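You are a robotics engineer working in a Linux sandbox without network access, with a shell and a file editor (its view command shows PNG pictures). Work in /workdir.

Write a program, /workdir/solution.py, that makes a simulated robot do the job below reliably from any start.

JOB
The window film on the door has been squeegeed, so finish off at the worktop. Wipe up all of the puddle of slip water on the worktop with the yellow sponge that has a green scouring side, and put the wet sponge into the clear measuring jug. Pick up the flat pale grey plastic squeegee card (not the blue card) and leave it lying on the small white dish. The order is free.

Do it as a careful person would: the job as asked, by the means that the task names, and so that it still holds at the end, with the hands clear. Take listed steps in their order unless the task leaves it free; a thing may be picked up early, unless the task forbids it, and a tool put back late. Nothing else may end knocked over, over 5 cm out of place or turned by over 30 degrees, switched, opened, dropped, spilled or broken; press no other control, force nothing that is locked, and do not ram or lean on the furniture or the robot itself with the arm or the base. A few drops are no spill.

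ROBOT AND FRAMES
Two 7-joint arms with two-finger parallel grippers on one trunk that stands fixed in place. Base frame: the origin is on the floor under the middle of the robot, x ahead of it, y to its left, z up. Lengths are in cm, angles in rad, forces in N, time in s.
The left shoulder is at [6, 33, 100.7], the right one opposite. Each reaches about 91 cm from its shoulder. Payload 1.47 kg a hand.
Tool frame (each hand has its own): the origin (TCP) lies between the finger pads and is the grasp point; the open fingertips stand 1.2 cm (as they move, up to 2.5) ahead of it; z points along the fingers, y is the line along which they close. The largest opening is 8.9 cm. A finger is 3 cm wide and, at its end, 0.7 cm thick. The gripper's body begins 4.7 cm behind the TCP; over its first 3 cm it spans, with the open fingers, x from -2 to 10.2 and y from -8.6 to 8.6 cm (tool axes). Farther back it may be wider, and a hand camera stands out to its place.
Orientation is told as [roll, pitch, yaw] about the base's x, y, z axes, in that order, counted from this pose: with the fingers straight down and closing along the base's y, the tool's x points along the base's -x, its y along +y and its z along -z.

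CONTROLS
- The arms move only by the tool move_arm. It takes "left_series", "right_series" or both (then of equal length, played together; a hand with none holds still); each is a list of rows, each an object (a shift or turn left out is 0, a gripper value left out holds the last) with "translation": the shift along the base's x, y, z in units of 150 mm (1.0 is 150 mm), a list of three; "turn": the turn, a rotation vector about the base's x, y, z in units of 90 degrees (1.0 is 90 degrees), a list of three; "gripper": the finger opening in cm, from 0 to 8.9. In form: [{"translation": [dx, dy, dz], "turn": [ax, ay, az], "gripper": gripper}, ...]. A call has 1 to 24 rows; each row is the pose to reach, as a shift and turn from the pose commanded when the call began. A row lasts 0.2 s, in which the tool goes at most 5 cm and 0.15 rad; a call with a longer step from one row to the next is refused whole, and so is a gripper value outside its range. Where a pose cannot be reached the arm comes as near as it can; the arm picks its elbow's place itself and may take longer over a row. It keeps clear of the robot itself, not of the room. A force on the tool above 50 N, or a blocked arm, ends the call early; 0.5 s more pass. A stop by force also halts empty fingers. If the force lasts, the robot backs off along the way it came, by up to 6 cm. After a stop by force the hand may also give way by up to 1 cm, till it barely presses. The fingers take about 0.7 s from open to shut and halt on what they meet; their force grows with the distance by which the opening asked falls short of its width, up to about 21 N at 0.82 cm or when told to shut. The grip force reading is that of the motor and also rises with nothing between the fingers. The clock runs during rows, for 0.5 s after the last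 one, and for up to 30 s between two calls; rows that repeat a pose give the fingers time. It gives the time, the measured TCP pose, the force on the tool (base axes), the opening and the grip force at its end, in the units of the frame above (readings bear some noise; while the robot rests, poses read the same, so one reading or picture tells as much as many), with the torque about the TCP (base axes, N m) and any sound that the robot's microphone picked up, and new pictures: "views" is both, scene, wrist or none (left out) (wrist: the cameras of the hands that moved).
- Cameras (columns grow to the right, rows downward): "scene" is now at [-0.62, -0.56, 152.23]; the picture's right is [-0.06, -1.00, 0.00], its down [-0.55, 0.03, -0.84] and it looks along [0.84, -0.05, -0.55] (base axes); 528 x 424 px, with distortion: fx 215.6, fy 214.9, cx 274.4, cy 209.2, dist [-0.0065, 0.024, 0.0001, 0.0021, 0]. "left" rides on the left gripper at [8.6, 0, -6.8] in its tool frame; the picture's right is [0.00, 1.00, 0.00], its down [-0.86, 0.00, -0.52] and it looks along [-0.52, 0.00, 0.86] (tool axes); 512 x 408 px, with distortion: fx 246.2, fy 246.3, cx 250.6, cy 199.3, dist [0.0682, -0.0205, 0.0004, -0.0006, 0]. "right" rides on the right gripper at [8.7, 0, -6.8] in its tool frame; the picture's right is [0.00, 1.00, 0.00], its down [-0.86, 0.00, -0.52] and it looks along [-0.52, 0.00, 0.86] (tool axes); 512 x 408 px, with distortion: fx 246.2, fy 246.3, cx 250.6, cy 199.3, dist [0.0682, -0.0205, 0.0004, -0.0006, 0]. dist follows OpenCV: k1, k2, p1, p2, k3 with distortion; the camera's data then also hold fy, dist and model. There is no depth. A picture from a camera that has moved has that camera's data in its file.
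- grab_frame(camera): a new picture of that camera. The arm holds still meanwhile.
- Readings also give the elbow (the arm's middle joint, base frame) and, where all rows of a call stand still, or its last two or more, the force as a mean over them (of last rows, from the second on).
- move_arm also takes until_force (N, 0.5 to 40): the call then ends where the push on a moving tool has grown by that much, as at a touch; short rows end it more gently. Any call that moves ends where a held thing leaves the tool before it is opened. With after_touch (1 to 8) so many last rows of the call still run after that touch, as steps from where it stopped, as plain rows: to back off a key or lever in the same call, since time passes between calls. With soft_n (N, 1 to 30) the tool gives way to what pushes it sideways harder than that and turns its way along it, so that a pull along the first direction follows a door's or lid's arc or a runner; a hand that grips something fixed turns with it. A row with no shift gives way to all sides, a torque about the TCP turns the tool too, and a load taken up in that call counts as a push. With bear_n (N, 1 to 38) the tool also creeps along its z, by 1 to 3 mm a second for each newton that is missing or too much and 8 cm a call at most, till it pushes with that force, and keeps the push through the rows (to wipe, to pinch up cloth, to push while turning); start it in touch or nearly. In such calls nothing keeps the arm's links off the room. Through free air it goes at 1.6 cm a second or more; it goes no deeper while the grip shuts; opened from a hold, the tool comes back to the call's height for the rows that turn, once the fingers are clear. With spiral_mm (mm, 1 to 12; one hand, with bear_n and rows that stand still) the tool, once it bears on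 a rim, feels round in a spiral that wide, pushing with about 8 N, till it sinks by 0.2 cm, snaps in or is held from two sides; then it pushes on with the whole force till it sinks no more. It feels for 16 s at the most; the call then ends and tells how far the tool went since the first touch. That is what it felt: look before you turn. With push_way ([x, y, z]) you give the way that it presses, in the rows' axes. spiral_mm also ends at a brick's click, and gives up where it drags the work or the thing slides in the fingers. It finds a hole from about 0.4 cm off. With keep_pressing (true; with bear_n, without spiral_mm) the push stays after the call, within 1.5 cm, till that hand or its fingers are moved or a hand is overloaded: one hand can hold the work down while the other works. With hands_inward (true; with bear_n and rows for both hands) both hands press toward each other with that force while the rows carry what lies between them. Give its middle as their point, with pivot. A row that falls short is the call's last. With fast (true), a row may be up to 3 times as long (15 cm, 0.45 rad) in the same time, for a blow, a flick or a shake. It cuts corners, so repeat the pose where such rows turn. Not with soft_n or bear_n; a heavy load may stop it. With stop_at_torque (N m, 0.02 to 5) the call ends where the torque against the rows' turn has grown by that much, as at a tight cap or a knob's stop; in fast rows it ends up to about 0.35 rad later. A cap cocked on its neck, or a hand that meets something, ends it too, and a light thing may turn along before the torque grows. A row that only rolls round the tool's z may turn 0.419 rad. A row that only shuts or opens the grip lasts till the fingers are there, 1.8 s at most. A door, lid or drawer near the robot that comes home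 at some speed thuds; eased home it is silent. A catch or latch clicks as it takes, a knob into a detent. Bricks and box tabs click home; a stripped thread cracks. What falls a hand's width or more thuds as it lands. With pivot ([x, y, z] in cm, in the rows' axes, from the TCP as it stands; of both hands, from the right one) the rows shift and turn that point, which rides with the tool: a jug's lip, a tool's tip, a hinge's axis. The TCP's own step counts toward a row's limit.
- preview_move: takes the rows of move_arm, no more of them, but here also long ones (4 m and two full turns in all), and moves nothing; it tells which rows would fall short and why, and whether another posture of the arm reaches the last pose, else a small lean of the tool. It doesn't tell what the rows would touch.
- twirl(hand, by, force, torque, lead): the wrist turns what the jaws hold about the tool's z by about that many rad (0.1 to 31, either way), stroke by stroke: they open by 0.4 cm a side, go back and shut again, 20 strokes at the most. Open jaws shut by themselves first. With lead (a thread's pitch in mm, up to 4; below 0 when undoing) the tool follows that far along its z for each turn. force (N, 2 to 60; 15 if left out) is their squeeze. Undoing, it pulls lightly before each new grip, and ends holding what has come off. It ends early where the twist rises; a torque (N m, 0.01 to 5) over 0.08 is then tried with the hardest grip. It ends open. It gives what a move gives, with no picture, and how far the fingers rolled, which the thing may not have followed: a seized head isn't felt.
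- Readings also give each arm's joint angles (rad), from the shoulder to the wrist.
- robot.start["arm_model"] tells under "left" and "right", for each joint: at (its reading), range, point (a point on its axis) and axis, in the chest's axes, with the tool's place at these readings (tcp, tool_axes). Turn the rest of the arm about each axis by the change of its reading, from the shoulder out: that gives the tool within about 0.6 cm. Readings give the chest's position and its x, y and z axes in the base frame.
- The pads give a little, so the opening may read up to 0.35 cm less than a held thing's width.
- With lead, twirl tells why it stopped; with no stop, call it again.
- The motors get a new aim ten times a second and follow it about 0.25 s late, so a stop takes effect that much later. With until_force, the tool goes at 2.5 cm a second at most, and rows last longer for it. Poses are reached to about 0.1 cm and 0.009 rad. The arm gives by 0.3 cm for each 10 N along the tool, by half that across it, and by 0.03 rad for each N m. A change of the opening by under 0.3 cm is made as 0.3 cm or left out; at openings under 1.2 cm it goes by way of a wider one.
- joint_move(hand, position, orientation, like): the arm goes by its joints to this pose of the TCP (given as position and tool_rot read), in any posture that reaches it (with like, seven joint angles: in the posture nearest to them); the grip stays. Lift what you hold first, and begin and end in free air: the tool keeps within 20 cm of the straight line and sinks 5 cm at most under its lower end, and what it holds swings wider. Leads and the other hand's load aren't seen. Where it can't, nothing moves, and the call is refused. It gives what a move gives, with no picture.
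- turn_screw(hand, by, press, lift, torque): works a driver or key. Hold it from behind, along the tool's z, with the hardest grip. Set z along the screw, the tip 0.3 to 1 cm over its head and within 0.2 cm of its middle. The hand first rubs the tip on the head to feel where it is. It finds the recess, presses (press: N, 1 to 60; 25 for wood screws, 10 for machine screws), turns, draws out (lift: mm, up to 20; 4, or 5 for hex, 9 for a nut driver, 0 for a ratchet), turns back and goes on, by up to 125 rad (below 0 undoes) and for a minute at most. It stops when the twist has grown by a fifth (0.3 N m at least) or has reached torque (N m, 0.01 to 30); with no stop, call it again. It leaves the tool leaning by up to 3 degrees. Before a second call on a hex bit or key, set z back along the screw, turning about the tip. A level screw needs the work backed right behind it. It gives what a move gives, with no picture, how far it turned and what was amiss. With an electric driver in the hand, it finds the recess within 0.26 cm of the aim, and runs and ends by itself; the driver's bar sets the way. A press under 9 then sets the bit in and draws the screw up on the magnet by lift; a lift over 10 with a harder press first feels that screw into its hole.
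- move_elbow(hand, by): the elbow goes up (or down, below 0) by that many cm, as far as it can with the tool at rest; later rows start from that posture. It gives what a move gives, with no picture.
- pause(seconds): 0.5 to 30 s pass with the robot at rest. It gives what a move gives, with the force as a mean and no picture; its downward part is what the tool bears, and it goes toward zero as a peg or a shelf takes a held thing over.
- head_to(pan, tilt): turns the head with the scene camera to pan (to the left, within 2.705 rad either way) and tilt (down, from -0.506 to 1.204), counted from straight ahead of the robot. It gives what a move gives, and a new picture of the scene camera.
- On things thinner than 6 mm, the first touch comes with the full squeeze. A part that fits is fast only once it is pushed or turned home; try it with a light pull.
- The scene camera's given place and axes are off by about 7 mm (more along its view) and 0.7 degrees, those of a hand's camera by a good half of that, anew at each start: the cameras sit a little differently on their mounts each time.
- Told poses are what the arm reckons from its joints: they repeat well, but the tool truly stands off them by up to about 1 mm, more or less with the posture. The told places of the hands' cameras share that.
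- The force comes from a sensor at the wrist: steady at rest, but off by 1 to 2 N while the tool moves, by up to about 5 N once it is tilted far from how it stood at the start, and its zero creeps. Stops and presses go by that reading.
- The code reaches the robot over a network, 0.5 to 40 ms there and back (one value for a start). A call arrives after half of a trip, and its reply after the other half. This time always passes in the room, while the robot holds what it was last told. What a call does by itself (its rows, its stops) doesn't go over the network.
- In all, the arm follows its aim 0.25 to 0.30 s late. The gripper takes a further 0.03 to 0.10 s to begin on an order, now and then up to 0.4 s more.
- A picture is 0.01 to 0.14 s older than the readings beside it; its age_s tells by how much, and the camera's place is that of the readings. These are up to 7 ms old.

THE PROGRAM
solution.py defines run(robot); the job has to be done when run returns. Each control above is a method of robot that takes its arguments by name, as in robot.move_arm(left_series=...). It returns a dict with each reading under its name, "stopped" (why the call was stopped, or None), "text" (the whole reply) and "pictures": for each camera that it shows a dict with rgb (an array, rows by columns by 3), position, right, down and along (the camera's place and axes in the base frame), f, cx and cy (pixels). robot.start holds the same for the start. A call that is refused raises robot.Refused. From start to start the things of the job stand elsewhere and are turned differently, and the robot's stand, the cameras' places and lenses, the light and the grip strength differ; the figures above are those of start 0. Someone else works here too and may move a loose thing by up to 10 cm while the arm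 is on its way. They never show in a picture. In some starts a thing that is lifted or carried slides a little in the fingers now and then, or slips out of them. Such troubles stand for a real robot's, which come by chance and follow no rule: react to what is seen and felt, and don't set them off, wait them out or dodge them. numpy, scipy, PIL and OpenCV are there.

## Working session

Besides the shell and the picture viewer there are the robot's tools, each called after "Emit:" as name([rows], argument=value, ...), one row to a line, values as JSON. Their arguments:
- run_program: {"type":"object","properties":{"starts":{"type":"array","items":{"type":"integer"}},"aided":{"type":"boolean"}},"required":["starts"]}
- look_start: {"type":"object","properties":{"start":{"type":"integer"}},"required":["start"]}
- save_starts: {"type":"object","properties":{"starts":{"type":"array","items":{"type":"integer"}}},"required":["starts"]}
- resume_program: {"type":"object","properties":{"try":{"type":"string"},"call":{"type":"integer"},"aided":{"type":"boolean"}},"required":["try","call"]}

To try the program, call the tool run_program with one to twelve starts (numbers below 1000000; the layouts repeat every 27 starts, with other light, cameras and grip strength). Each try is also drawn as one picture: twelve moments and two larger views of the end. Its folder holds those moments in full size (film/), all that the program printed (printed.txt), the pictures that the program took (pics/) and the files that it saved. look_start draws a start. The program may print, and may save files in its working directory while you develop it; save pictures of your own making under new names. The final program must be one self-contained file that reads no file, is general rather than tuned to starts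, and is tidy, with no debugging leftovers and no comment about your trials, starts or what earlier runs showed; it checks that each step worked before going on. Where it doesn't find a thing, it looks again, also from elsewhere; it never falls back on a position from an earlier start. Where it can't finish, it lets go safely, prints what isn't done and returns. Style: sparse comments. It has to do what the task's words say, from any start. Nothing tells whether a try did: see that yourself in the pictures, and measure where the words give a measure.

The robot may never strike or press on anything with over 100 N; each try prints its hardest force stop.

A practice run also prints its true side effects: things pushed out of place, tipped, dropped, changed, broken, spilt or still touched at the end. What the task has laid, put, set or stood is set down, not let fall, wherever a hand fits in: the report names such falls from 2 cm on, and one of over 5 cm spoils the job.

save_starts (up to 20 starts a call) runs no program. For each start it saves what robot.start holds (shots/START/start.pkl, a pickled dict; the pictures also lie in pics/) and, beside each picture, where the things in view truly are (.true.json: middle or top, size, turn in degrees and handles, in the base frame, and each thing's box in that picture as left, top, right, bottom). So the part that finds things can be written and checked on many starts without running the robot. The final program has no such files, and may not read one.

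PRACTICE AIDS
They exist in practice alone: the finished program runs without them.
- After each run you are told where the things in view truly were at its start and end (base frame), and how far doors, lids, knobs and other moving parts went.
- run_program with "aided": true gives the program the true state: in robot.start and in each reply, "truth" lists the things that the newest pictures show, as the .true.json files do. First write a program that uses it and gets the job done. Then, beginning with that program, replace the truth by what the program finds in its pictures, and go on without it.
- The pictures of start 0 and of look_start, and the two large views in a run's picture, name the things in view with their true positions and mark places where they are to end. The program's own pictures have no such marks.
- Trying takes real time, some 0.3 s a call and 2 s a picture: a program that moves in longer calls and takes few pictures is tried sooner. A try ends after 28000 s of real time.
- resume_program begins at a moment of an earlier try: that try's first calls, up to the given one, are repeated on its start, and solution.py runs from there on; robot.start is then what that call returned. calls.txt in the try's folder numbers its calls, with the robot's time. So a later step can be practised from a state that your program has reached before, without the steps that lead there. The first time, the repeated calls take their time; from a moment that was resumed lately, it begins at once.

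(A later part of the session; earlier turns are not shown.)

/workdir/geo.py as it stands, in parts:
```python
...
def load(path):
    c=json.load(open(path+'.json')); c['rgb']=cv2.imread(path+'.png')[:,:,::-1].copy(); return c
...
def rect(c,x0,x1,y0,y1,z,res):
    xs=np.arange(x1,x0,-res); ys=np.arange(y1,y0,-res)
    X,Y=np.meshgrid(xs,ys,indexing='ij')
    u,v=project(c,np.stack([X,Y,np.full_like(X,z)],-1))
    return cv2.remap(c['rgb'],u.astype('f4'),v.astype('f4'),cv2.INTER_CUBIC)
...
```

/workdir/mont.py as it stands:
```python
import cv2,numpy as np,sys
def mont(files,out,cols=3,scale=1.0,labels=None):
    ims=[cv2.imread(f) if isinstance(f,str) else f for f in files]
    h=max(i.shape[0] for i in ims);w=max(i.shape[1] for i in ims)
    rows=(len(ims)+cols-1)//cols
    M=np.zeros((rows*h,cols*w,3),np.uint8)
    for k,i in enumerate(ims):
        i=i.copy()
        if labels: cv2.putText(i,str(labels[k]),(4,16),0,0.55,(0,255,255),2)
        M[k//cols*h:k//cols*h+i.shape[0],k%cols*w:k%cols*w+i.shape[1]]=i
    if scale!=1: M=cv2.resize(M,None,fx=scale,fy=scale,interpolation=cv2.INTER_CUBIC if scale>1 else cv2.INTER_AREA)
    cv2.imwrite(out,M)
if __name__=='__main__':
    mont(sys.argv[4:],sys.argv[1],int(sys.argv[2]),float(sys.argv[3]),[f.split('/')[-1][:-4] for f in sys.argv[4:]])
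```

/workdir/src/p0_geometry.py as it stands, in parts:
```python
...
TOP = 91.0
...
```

```bash
cd /workdir && ls runs runs/010_start27 runs/010_start27/pics && cat base.py && cat exp7.py
```

```text
runs:
003_start3
004_start3
005_start3
006_start3
007_start3
008_start3
009_start3
010_start27
010_start28
010_start29
010_start30
010_start31
010_start32
010_start33
010_start34
010_start35
011_start36
011_start37
011_start38
011_start39
011_start40
011_start41
011_start42
011_start43
011_start44
012_start45
012_start46
012_start47
012_start48
012_start49
012_start50
012_start51
012_start52
012_start53

runs/010_start27:
calls.txt
film
film.png
log.json
pics
printed.txt
solution.py

runs/010_start27/pics:
000_left.json
000_left.png
000_right.json
000_right.png
000_scene.json
000_scene.png
004_scene.json
004_scene.png
005_left.json
005_left.png
006_right.json
006_right.png
008_right.json
008_right.png
010_right.json
010_right.png
013_right.json
013_right.png
016_left.json
016_left.png
018_left.json
018_left.png
import numpy as np
import cv2
from scipy.spatial.transform import Rotation as Rot

HOME = np.diag([-1.0, 1.0, -1.0])


def rot(yaw=0.0, pitch=0.0, roll=0.0):
    return Rot.from_euler("xyz", [roll, pitch, yaw]).as_matrix() @ HOME


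class Bot:
    def __init__(self, robot):
        self.robot = robot
        self.last = robot.start

    def call(self, name, **kw):
        r = getattr(self.robot, name)(**kw)
        if "left_position" in r:
            self.last = r
        return r

    def pose(self, hand):
        p = np.array(self.last[hand + "_position"], float)
        return p, Rot.from_euler("xyz", self.last[hand + "_tool_rot"]).as_matrix() @ HOME

    def rows(self, hand, p1, R1, grip=None, step=4.5, turn=0.14):
        p0, R0 = self.pose(hand)
        d = np.asarray(p1, float) - p0
        w = Rot.from_matrix(R1 @ R0.T).as_rotvec()
        n = int(max(1, np.ceil(np.linalg.norm(d) / step), np.ceil(np.linalg.norm(w) / turn)))
        out = []
        for k in range(1, min(n, 24) + 1):
            row = {"translation": list(d * k / n / 15), "turn": list(w * k / n / (np.pi / 2))}
            if grip is not None:
                row["gripper"] = grip
            out.append(row)
        return out, n <= 24

    def go(self, hand, p, R=None, grip=None, step=4.5, turn=0.14, **kw):
        if R is None:
            R = self.pose(hand)[1]
        while True:
            rows, whole = self.rows(hand, p, R, grip, step, turn)
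            r = self.call("move_arm", **{hand + "_series": rows}, **kw)
            if whole or r["stopped"]:
                return r

    def grip(self, hand, g, n=1, **kw):
        return self.call("move_arm", **{hand + "_series": [{"gripper": g}] * n}, **kw)

    def pic(self, cam):
        return self.call("grab_frame", camera=cam)["pictures"][cam]

    def say(self, tag, hand):
        r = self.last
        print(tag, r["clock"], r[hand + "_position"], r[hand + "_tool_rot"], "F", r[hand + "_contact_force"], "T", r[hand + "_torque"], "open", r[hand + "_opening"], r[hand + "_grasp_force"], r["stopped"])

def truth(r):
    return {t["name"]: t for t in r["truth"]} if isinstance(r["truth"], list) else r["truth"]


class Chain:
    def __init__(self, start, hand):
        m = start["arm_model"][hand]
        A = np.array(start["chest axes"], float).T
        o = np.array(start["chest position"], float)
        self.q0 = np.array(m["at"])
        self.lo, self.hi = np.array(m["range"]).T
        self.pts = np.array(m["point"]) @ A.T + o
        ax = np.array(m["axis"]) @ A.T
        self.axes = ax / np.linalg.norm(ax, axis=1)[:, None]
        self.tcp = A @ np.array(m["tcp"]) + o
        self.R0 = Rot.from_matrix(A @ np.array(m["tool_axes"]).T).as_matrix()

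    def fk(self, q):
        R, t = np.eye(3), np.zeros(3)
        turns = Rot.from_rotvec(self.axes * (np.asarray(q) - self.q0)[:, None]).as_matrix()
        pts, axes = [], []
        for p, a, T in zip(self.pts, self.axes, turns):
            pts.append(R @ p + t)
            axes.append(R @ a)
            t = t + R @ (p - T @ p)
            R = R @ T
        return R @ self.tcp + t, R @ self.R0, np.array(pts), np.array(axes)

    def ik(self, p, R, seed=None):
        sh = self.pts[0]
        az = np.arctan2(p[1] - sh[1], p[0] - sh[0])
        if seed is None:
            q = np.array([az * self.axes[0, 2], 0.4, 0, 1.7, 0, 1.2, 0.0])
            _, R1, _, ax = self.fk(q)
            q[6] = np.clip(Rot.from_matrix(R @ R1.T).as_rotvec() @ ax[6], -2.9, 2.9)
        else:
            q = np.array(seed, float)
        for _ in range(60):
            p1, R1, pts, ax = self.fk(q)
            e = np.r_[p - p1, 30 * Rot.from_matrix(R @ R1.T).as_rotvec(), -20 * q[2]]
            if np.linalg.norm(e) < 0.02:
                return q
            J = np.vstack([np.cross(ax, p1 - pts).T, 30 * ax.T, 20 * np.eye(7)[2]])
            dq = np.linalg.solve(J.T @ J + 1.0 * np.eye(7), J.T @ e)
            q = np.clip(q + dq * min(1, 0.4 / np.abs(dq).max()), self.lo + 0.1, self.hi - 0.1)
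        return None


def jmove(b, hand, p, R):
    ch = Chain(b.robot.start, hand) if not hasattr(b, "chains") else b.chains[hand]
    q = ch.ik(np.asarray(p, float), R)
    r = b.call("joint_move", hand=hand, position=[float(v) for v in p], orientation=[float(v) for v in Rot.from_matrix(R @ HOME).as_euler("xyz")], like=[float(v) for v in q])
    print("jmove", np.round(q, 2), r[hand + "_joint angles"], r["clock"], r["stopped"])
    return r


def tell(b, *names):
    for t in b.last.get("truth", []):
        if t["name"] in names:
            print("   ", {k: v for k, v in t.items() if k in ("name", "centre", "yaw", "tilt", "foot_top_z", "corners", "top_z")})

def run(robot):
    b = Bot(robot)
    jug = np.array([61.8, 43.4, 91.0])
    phi = -0.45
    u = np.array([np.cos(phi), np.sin(phi), 0]); up = np.array([0, 0, 1.0]); v = np.cross(up, u)
    th = np.radians(52)
    R = rot(phi + np.pi, th)
    pr, Rr = b.pose("right")
    b.go("right", [45, -35, 115])
    c = np.array([64.8, -2.5, 91]) - 3 * u + 3.3 * up
    b.go("left", c + 2 * up + 4 * v - 3 * u, R, step=2); b.say("over", "left")
    b.go("left", c - 0.15 * up + 4 * v - 3 * u, R, step=1); b.say("down", "left")
    for k in range(2):
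        for a, s in ((-3, -4), (0, -4), (0, 4), (3, 4), (3, -4), (0, -4), (0, 4), (-3, 4)):
            b.go("left", c - 0.15 * up + s * v + a * u, R, step=1); b.say("w", "left")
    tell(b, "sponge")
    b.go("left", c + 3 * up, R, step=1, views="wrist"); tell(b, "sponge")
    b.go("left", c + 6 * up - 8 * u + 12 * v, R, views="wrist"); tell(b, "sponge")
    b.go("right", pr, Rr, views="wrist")
    b.go("right", [45, -25, 115])
    cen = R.T @ (3 * u - 1.7 * up); ax = R.T @ u
    b.go("left", [52, 15, 108], rot(phi + np.pi, 0))
    b.go("left", [52, 15, 108], rot(phi + np.pi + 1.5, 0))
    Rj = rot(0.184 - 0.4, -np.radians(28))
    b.go("left", [54, 25, 116], rot(0.184 - 0.8, -np.radians(28)), views="both"); tell(b, "sponge"); print(b.last["left_joint angles"])
    p = jug + 21 * up - Rj @ cen
    b.go("left", p, Rj, views="both"); b.say("hover", "left"); tell(b, "sponge"); print(b.last["left_joint angles"])
    b.go("left", p - 6 * up, Rj, step=1.5, views="wrist", until_force=3); b.say("in", "left"); tell(b, "sponge")
    b.go("left", p - 14 * up, Rj, step=0.3, views="both", until_force=1.5); b.say("in", "left"); tell(b, "sponge", "measuring jug")
    b.call("move_arm", left_series=[{"translation": [0, 0, 0.6 / 15]}] * 2)
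    b.grip("left", 6.5, 3, views="wrist"); b.say("open", "left"); print(b.last["text"][-60:]); tell(b, "sponge", "measuring jug")
    b.go("left", p, Rj, step=2, views="both"); tell(b, "sponge", "measuring jug")
```

```bash
cd /workdir && python3 mont.py view/a.png 4 0.9 $(ls runs/010_start27/pics/*.png) && python3 mont.py view/b.png 4 0.9 $(ls runs/011_start42/pics/*.png)
```

```text
(no output)
```

View /workdir/view/a.png

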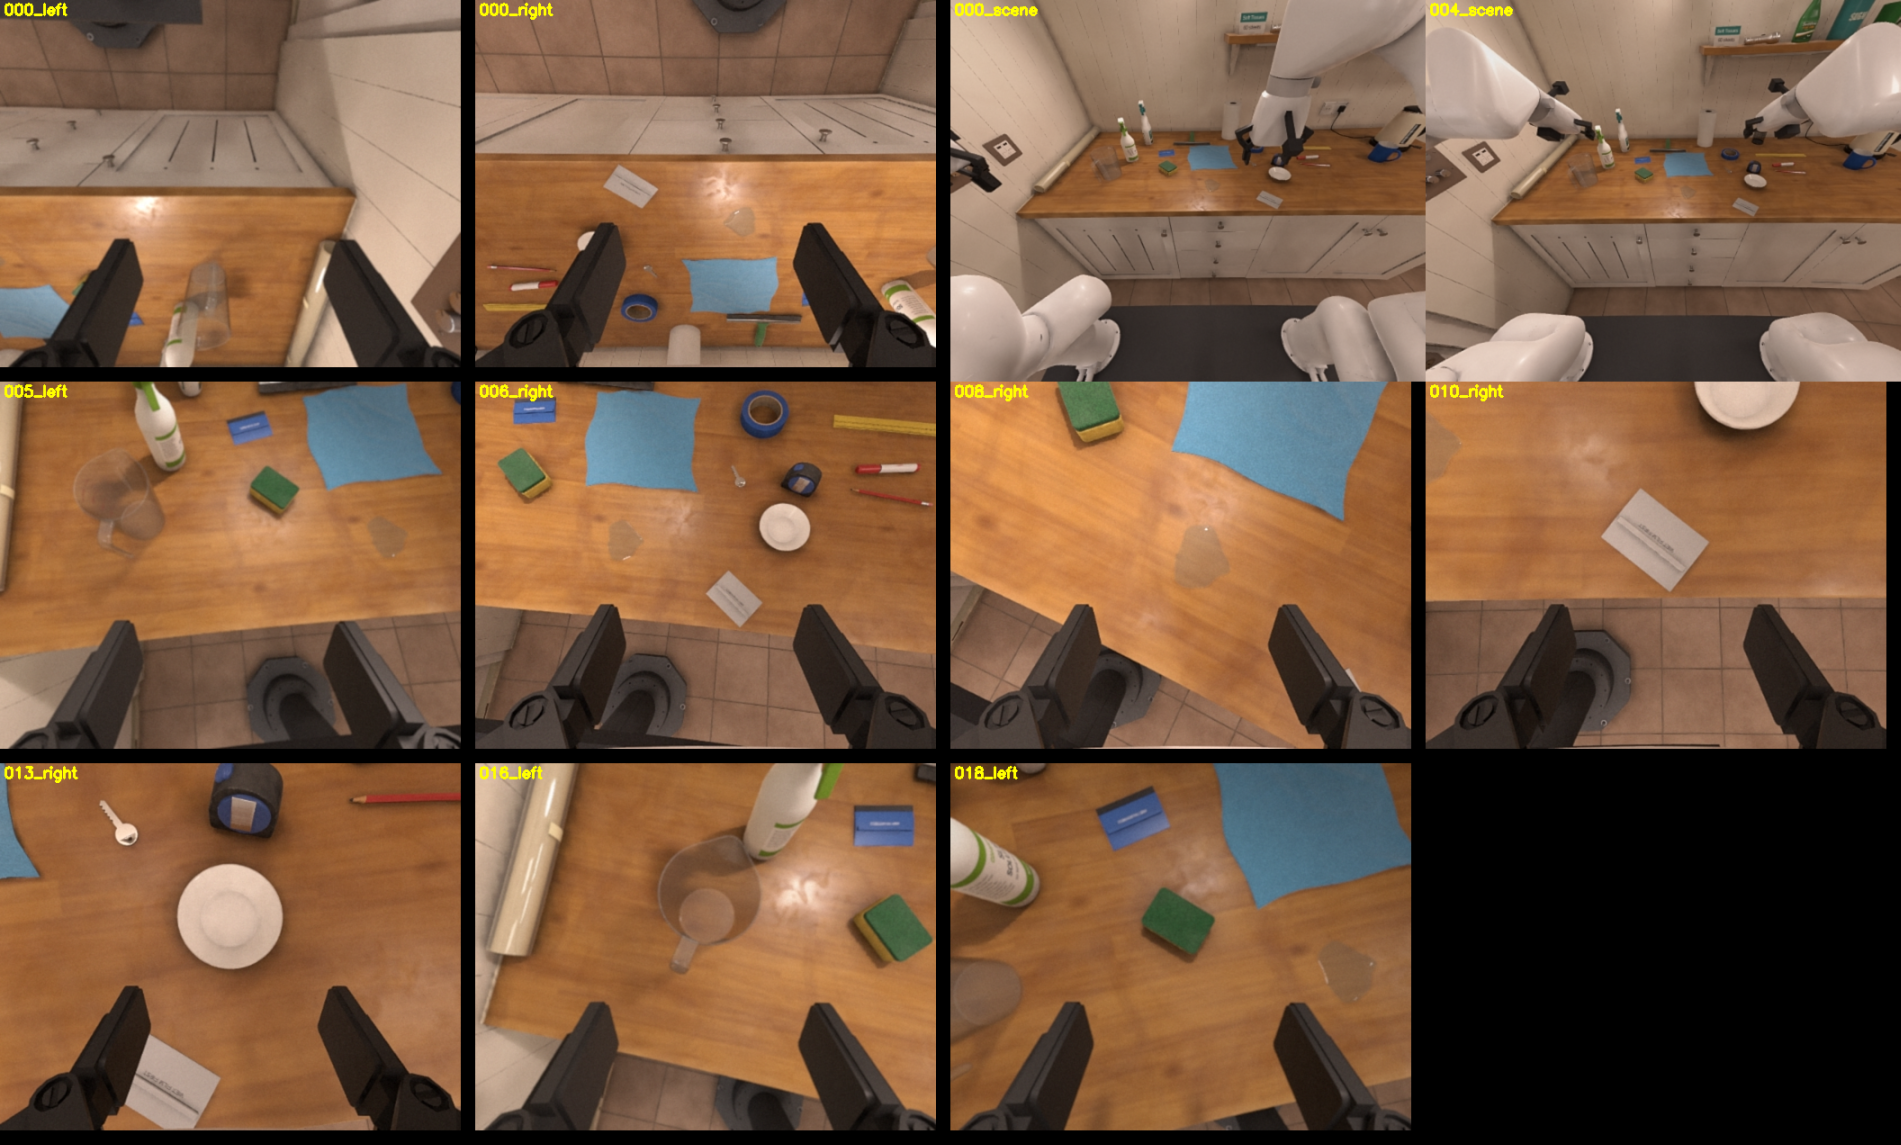

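View /workdir/view/b.png

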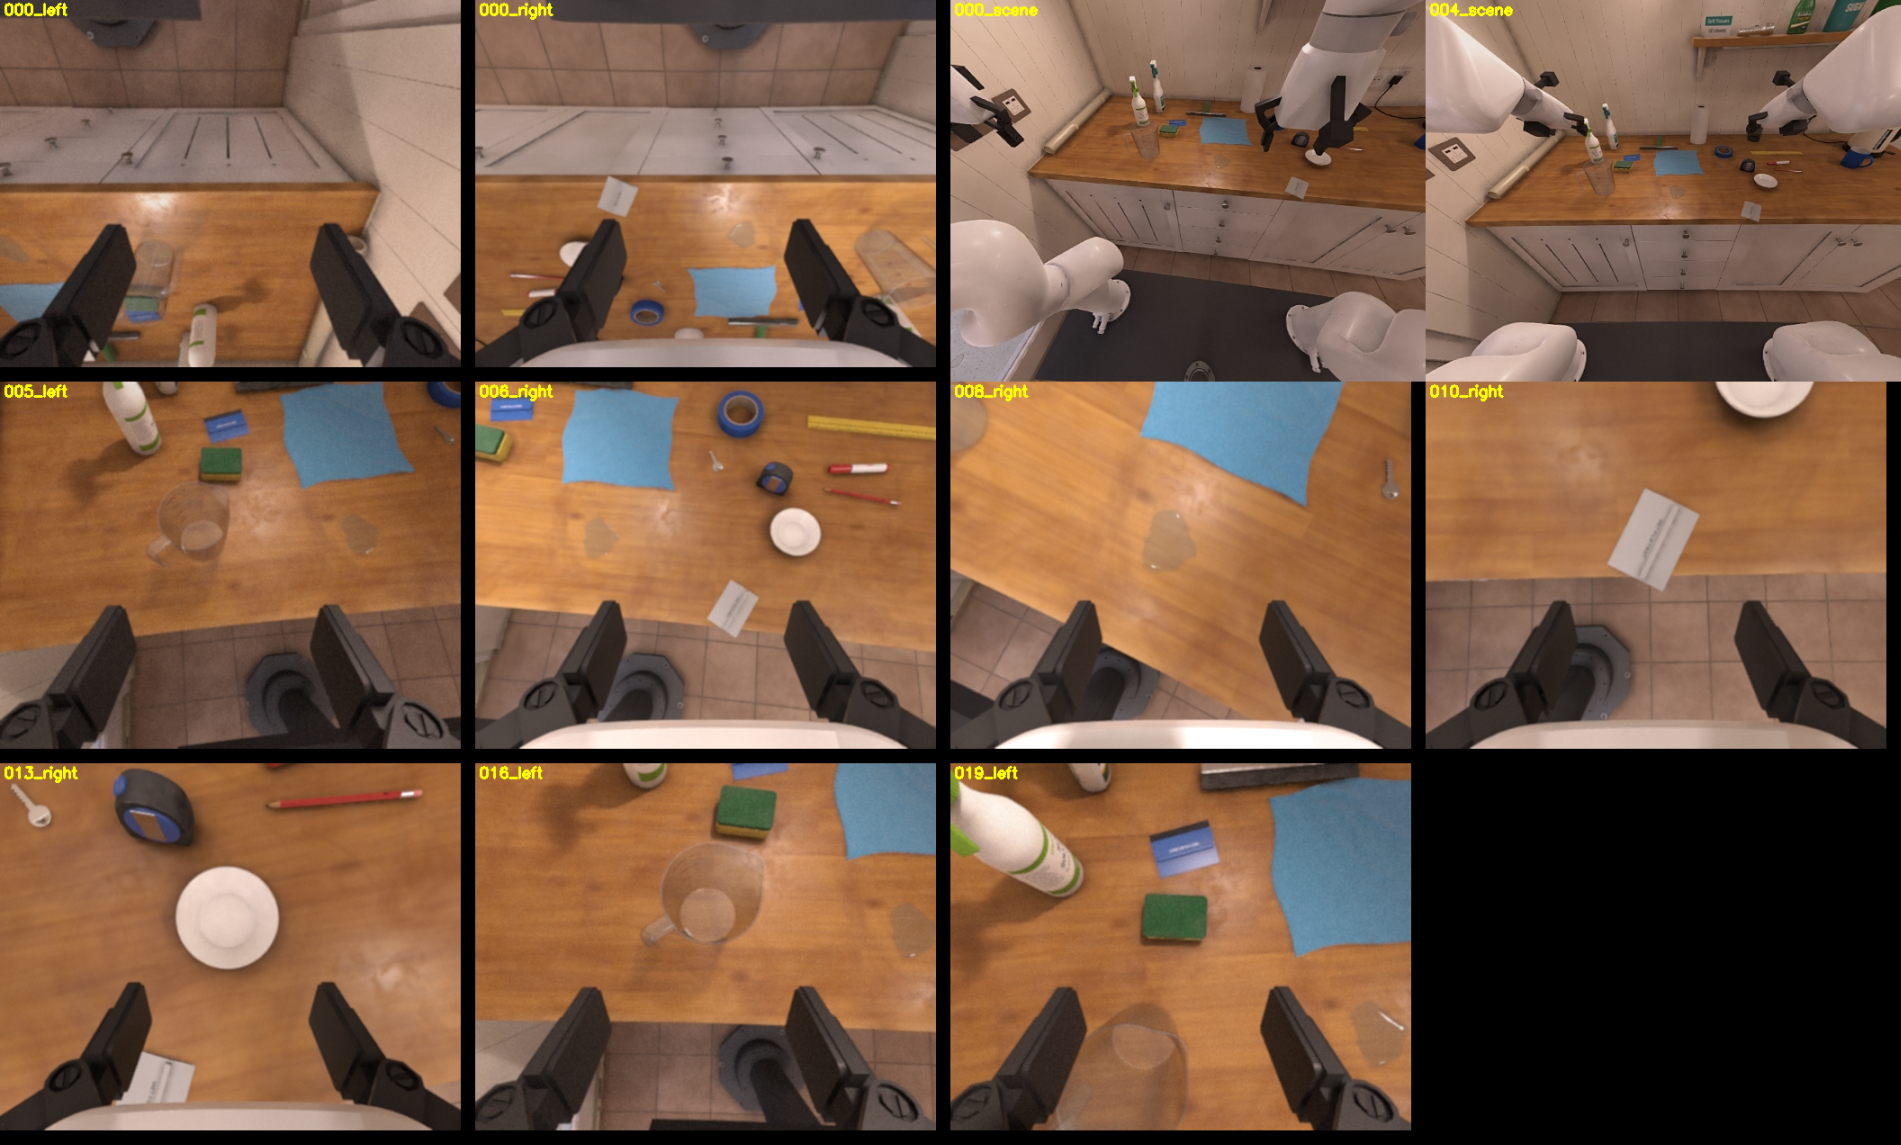

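```bash
cd /workdir && cat > data.py <<'E'
import glob, json, os, numpy as np, geo
def dirs():
    d=sorted(glob.glob('/workdir/runs/01[012]_start*'), key=lambda s:int(s.split('start')[1]))
    return d
TAGS=['s_left','s_right','s_scene','scene','left','right','puddle','card','dish','jug','sponge']
def get(d):
    fs=sorted(glob.glob(d+'/pics/*.png'))
    pics={t:geo.load(f[:-4]) for t,f in zip(TAGS,fs)}
    th={}
    for tag,c,tr in json.load(open(d+'/log.json')):
        for t in tr: th[t['name']]=t
    return pics,th
E
python3 - <<'E'
import data, geo, mont, numpy as np
ims=[];lab=[]
for d in data.dirs():
    p,th=data.get(d)
    l=geo.rect(p['left'],38,100,5,70,91,0.28); r=geo.rect(p['right'],38,100,-62,5,91,0.28)
    ims.append(np.hstack([l,r])[:,:,::-1]); lab.append(d.split('start')[1])
mont.mont(ims,'view/a.png',4,1.0,lab)
print(th.keys()); 
for k in ('sponge','measuring jug','plastic card','key dish'): print(th[k])
E
```

```text
dict_keys(['sponge', 'measuring jug', 'plastic card', 'key dish', 'sprayer trigger', 'door key', 'tool drawer', 'microfibre cloth', 'tape measure', 'spray head', 'slip solution sprayer'])
{'name': 'sponge', 'centre': [64.7, 23.0, 92.6], 'corners': [[66.3, 28.2, 91.3], [59.3, 22.5, 92.7], [63.1, 17.8, 91.3], [70.1, 23.5, 91.3]], 'top_z': 94.2}
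{'name': 'measuring jug', 'centre': [62.3, 41.2, 98.2], 'size': [17.3, 12.0, 14.5], 'yaw': -75.0, 'tilt': 0, 'foot_top_z': [91.0, 105.5], 'handles': [[64.4, 33.4, 99.0]]}
{'name': 'plastic card', 'centre': [59.0, -6.7, 91.3], 'size': [10.0, 7.2, 0.7], 'yaw': 0.0, 'tilt': 0, 'foot_top_z': [91.0, 91.7]}
{'name': 'key dish', 'centre': [57.8, -20.8, 92.2], 'size': [11.0, 11.0, 2.4], 'yaw': 64.0, 'tilt': 0, 'foot_top_z': [91.0, 93.4]}
```

View /workdir/view/a.png

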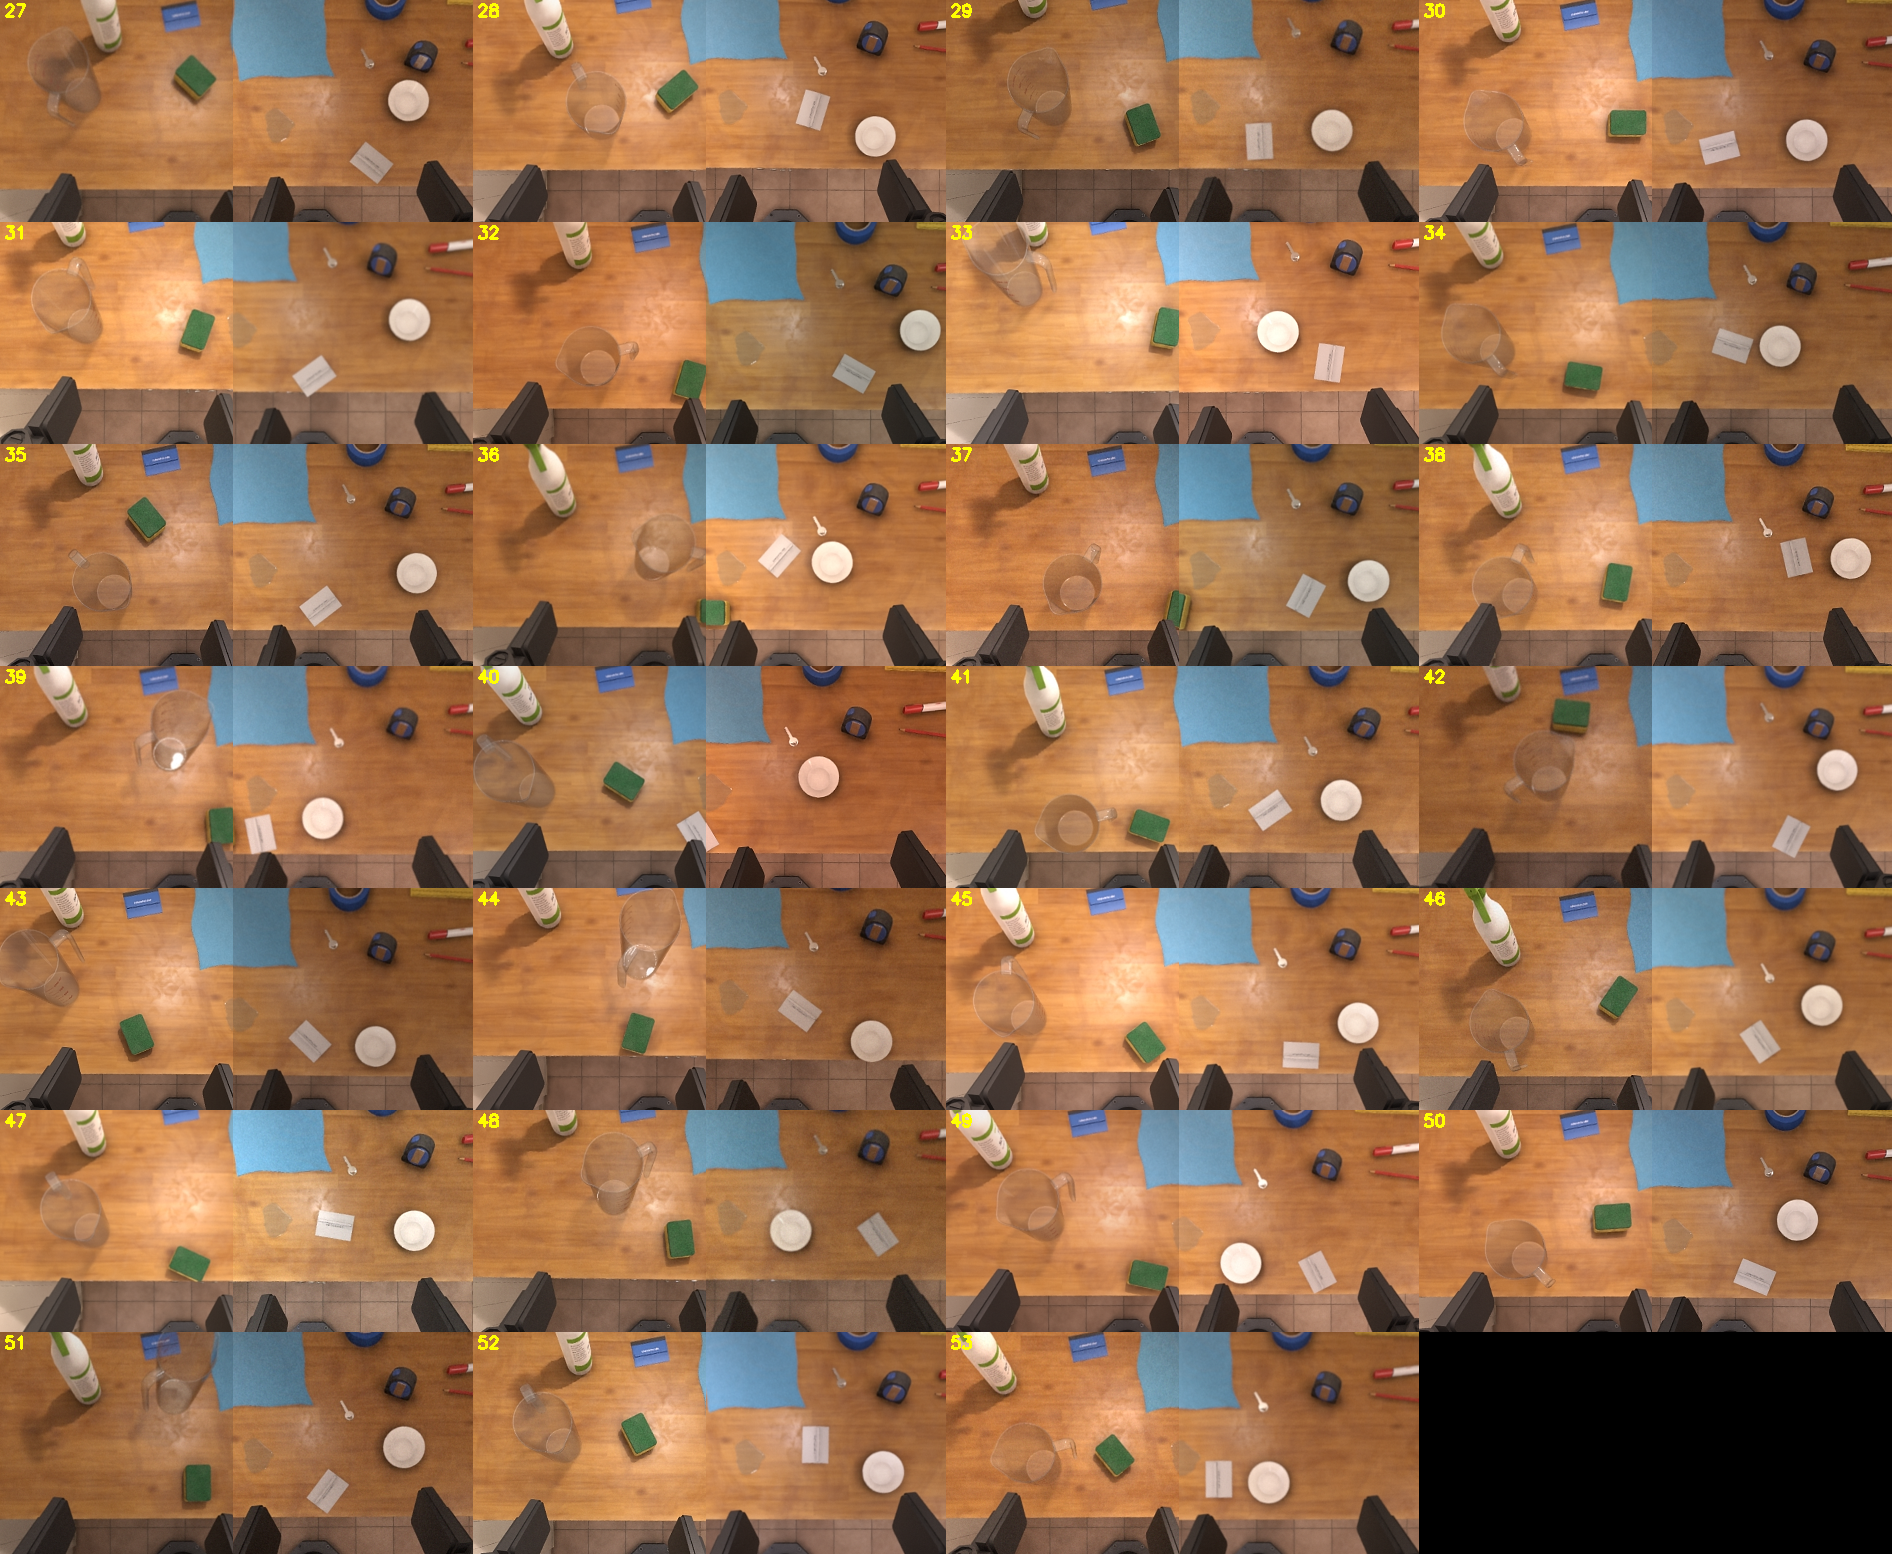

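```bash
cd /workdir && cat > src/p1_view.py <<'E'


class Patch:
    """A level grid of places over the worktop."""

    def __init__(self, low, high, step):
        self.step = step
        self.xy = np.stack(np.meshgrid(*(np.arange(a, b + step / 2, step) for a, b in zip(low, high)), indexing="ij"), -1)

    @classmethod
    def around(cls, xy, reach, step):
        return cls(np.array(xy[:2]) - reach, np.array(xy[:2]) + reach, step)

    def lifted(self, height):
        return np.dstack([self.xy, np.full(self.xy.shape[:2], TOP + height)])

    def best(self, scores):
        index = np.unravel_index(scores.argmax(), scores.shape)
        return self.xy[index], float(scores[index])


class View:
    """A picture whose colours are told against the wood: how pale, how green and how light."""

    def __init__(self, picture):
        self.origin = np.array(picture["position"], float)
        self.axes = np.array([picture[key] for key in ("right", "down", "along")], float)
        self.focus = picture["f"], picture.get("fy", picture["f"])
        self.middle = picture["cx"], picture["cy"]
        self.distortion = picture.get("dist", [0.0] * 5)
        logs = np.log(cv2.GaussianBlur(np.asarray(picture["rgb"], np.float32), (0, 0), 0.7) + 5)
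        shown = self.sample(logs, Patch((52, -70), (95, 65), 1.0).lifted(0)).reshape(-1, 3)
        shown = shown[np.isfinite(shown[:, 0])]
        if len(shown) < 50:
            shown = logs.reshape(-1, 3)
        warmth = shown[:, 0] - shown[:, 2]
        wood = np.median(shown[np.abs(warmth - np.percentile(warmth, 70)) < 0.2], axis=0)
        red, green, blue = np.moveaxis(logs - wood, -1, 0)
        self.tones = np.dstack([blue - red, green - 0.58 * red - 0.42 * blue, green])

    def project(self, places):
        x, y, z = np.moveaxis((places - self.origin) @ self.axes.T, -1, 0)
        x, y = x / np.maximum(z, 0.01), y / np.maximum(z, 0.01)
        k1, k2, p1, p2, k3 = self.distortion
        r2 = np.minimum(x * x + y * y, 3.0)
        gain = 1 + r2 * (k1 + r2 * (k2 + r2 * k3))
        column = self.focus[0] * (x * gain + 2 * p1 * x * y + p2 * (r2 + 2 * x * x)) + self.middle[0]
        row = self.focus[1] * (y * gain + 2 * p2 * x * y + p1 * (r2 + 2 * y * y)) + self.middle[1]
        return [np.where(r2 < 3.0, value, -9).astype(np.float32) for value in (column, row)]

    def sample(self, image, places):
        """The image's values at a two-dimensional array of places; NaN outside the picture."""
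        return cv2.remap(image, *self.project(places), cv2.INTER_LINEAR, borderValue=[np.nan] * 4)

    def plan(self, patch, height=0.0):
        return self.sample(self.tones, patch.lifted(height))
E
cat > dev.py <<'E'
import glob
def build(parts=None):
    return ''.join(open(f).read() for f in sorted(glob.glob('/workdir/src/p*.py')) if parts is None or int(f.split('/p')[-1][0]) in parts)
E
python3 - <<'E'
import dev, data, mont
exec(dev.build())
ims=[]
for d in [data.dirs()[i] for i in (0,5,6,13)]:
    p,th=data.get(d)
    for t in ('right','jug'):
        v=View(p[t]); T=v.tones
        ims+= [p[t]['rgb'][:,:,::-1]]+[cv2.applyColorMap(np.clip(128+T[...,k]*s,0,255).astype('u1'),cv2.COLORMAP_TURBO) for k,s in enumerate((128,256,100))]
mont.mont(ims,'view/a.png',8,0.48)
for d in data.dirs():
    p,th=data.get(d); out=[]
    for t,n,h,off in (('card','plastic card',.3,2.5),('dish','key dish',2,4),('sponge','sponge',3.2,1)):
        v=View(p[t]); c=th[n]['centre']
        out.append(np.nanmedian(v.plan(Patch.around(c,off*.8,.2),h).reshape(-1,3),0).round(2))
    print(d[-2:],*out)
E
```

```text
27 [ 0.74 -0.01  0.42] [0.71 0.   0.67] [ 0.91  0.46 -0.19]
28 [ 0.7  -0.01  0.43] [0.71 0.   0.64] [ 0.86  0.45 -0.17]
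29 [ 0.74 -0.01  0.46] [ 0.71 -0.    0.61] [ 0.91  0.44 -0.18]
30 [ 0.77 -0.01  0.58] [0.7  0.   0.66] [ 0.91  0.44 -0.16]
31 [ 0.74 -0.02  0.45] [0.7  0.01 0.68] [ 0.89  0.44 -0.18]
32 [ 0.73 -0.01  0.4 ] [0.71 0.01 0.67] [ 0.91  0.44 -0.17]
33 [ 0.74 -0.02  0.41] [0.73 0.02 0.64] [ 0.88  0.44 -0.19]
34 [ 0.71 -0.    0.46] [0.72 0.   0.68] [ 0.92  0.45 -0.16]
35 [ 0.76 -0.02  0.51] [0.69 0.01 0.64] [ 0.9   0.45 -0.18]
36 [ 0.74 -0.01  0.51] [0.7  0.01 0.66] [ 0.86  0.44 -0.21]
37 [ 0.71 -0.    0.43] [0.7  0.01 0.66] [ 0.88  0.47 -0.24]
38 [ 0.73 -0.    0.44] [0.72 0.   0.67] [ 0.9   0.44 -0.15]
39 [ 0.74 -0.02  0.49] [0.82 0.05 0.71] [ 0.88  0.45 -0.21]
40 [ 0.78 -0.02  0.46] [0.69 0.01 0.65] [ 0.9   0.46 -0.19]
41 [ 0.75 -0.01  0.49] [ 0.73 -0.01  0.66] [ 0.87  0.45 -0.19]
42 [ 0.75 -0.01  0.41] [0.69 0.01 0.66] [ 0.88  0.46 -0.19]
43 [ 0.78 -0.02  0.5 ] [ 0.75 -0.    0.67] [ 0.9   0.44 -0.22]
44 [ 0.74 -0.02  0.46] [ 0.74 -0.01  0.64] [ 0.9   0.43 -0.21]
45 [ 0.7  -0.02  0.41] [0.77 0.05 0.64] [ 0.9   0.42 -0.19]
46 [ 0.72 -0.01  0.43] [0.7  0.01 0.67] [ 0.89  0.44 -0.18]
47 [ 0.71 -0.    0.48] [0.69 0.01 0.63] [ 0.91  0.45 -0.22]
48 [ 0.73 -0.    0.42] [0.69 0.   0.67] [ 0.87  0.44 -0.2 ]
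49 [ 0.74 -0.02  0.42] [0.83 0.03 0.68] [ 0.89  0.44 -0.23]
50 [ 0.75 -0.01  0.45] [0.7  0.   0.67] [ 0.89  0.44 -0.16]
51 [ 0.74 -0.01  0.47] [0.73 0.   0.67] [ 0.93  0.45 -0.19]
52 [ 0.74 -0.    0.5 ] [0.72 0.   0.64] [ 0.89  0.45 -0.16]
53 [ 0.74 -0.01  0.51] [ 0.73 -0.    0.7 ] [ 0.9   0.45 -0.15]
```

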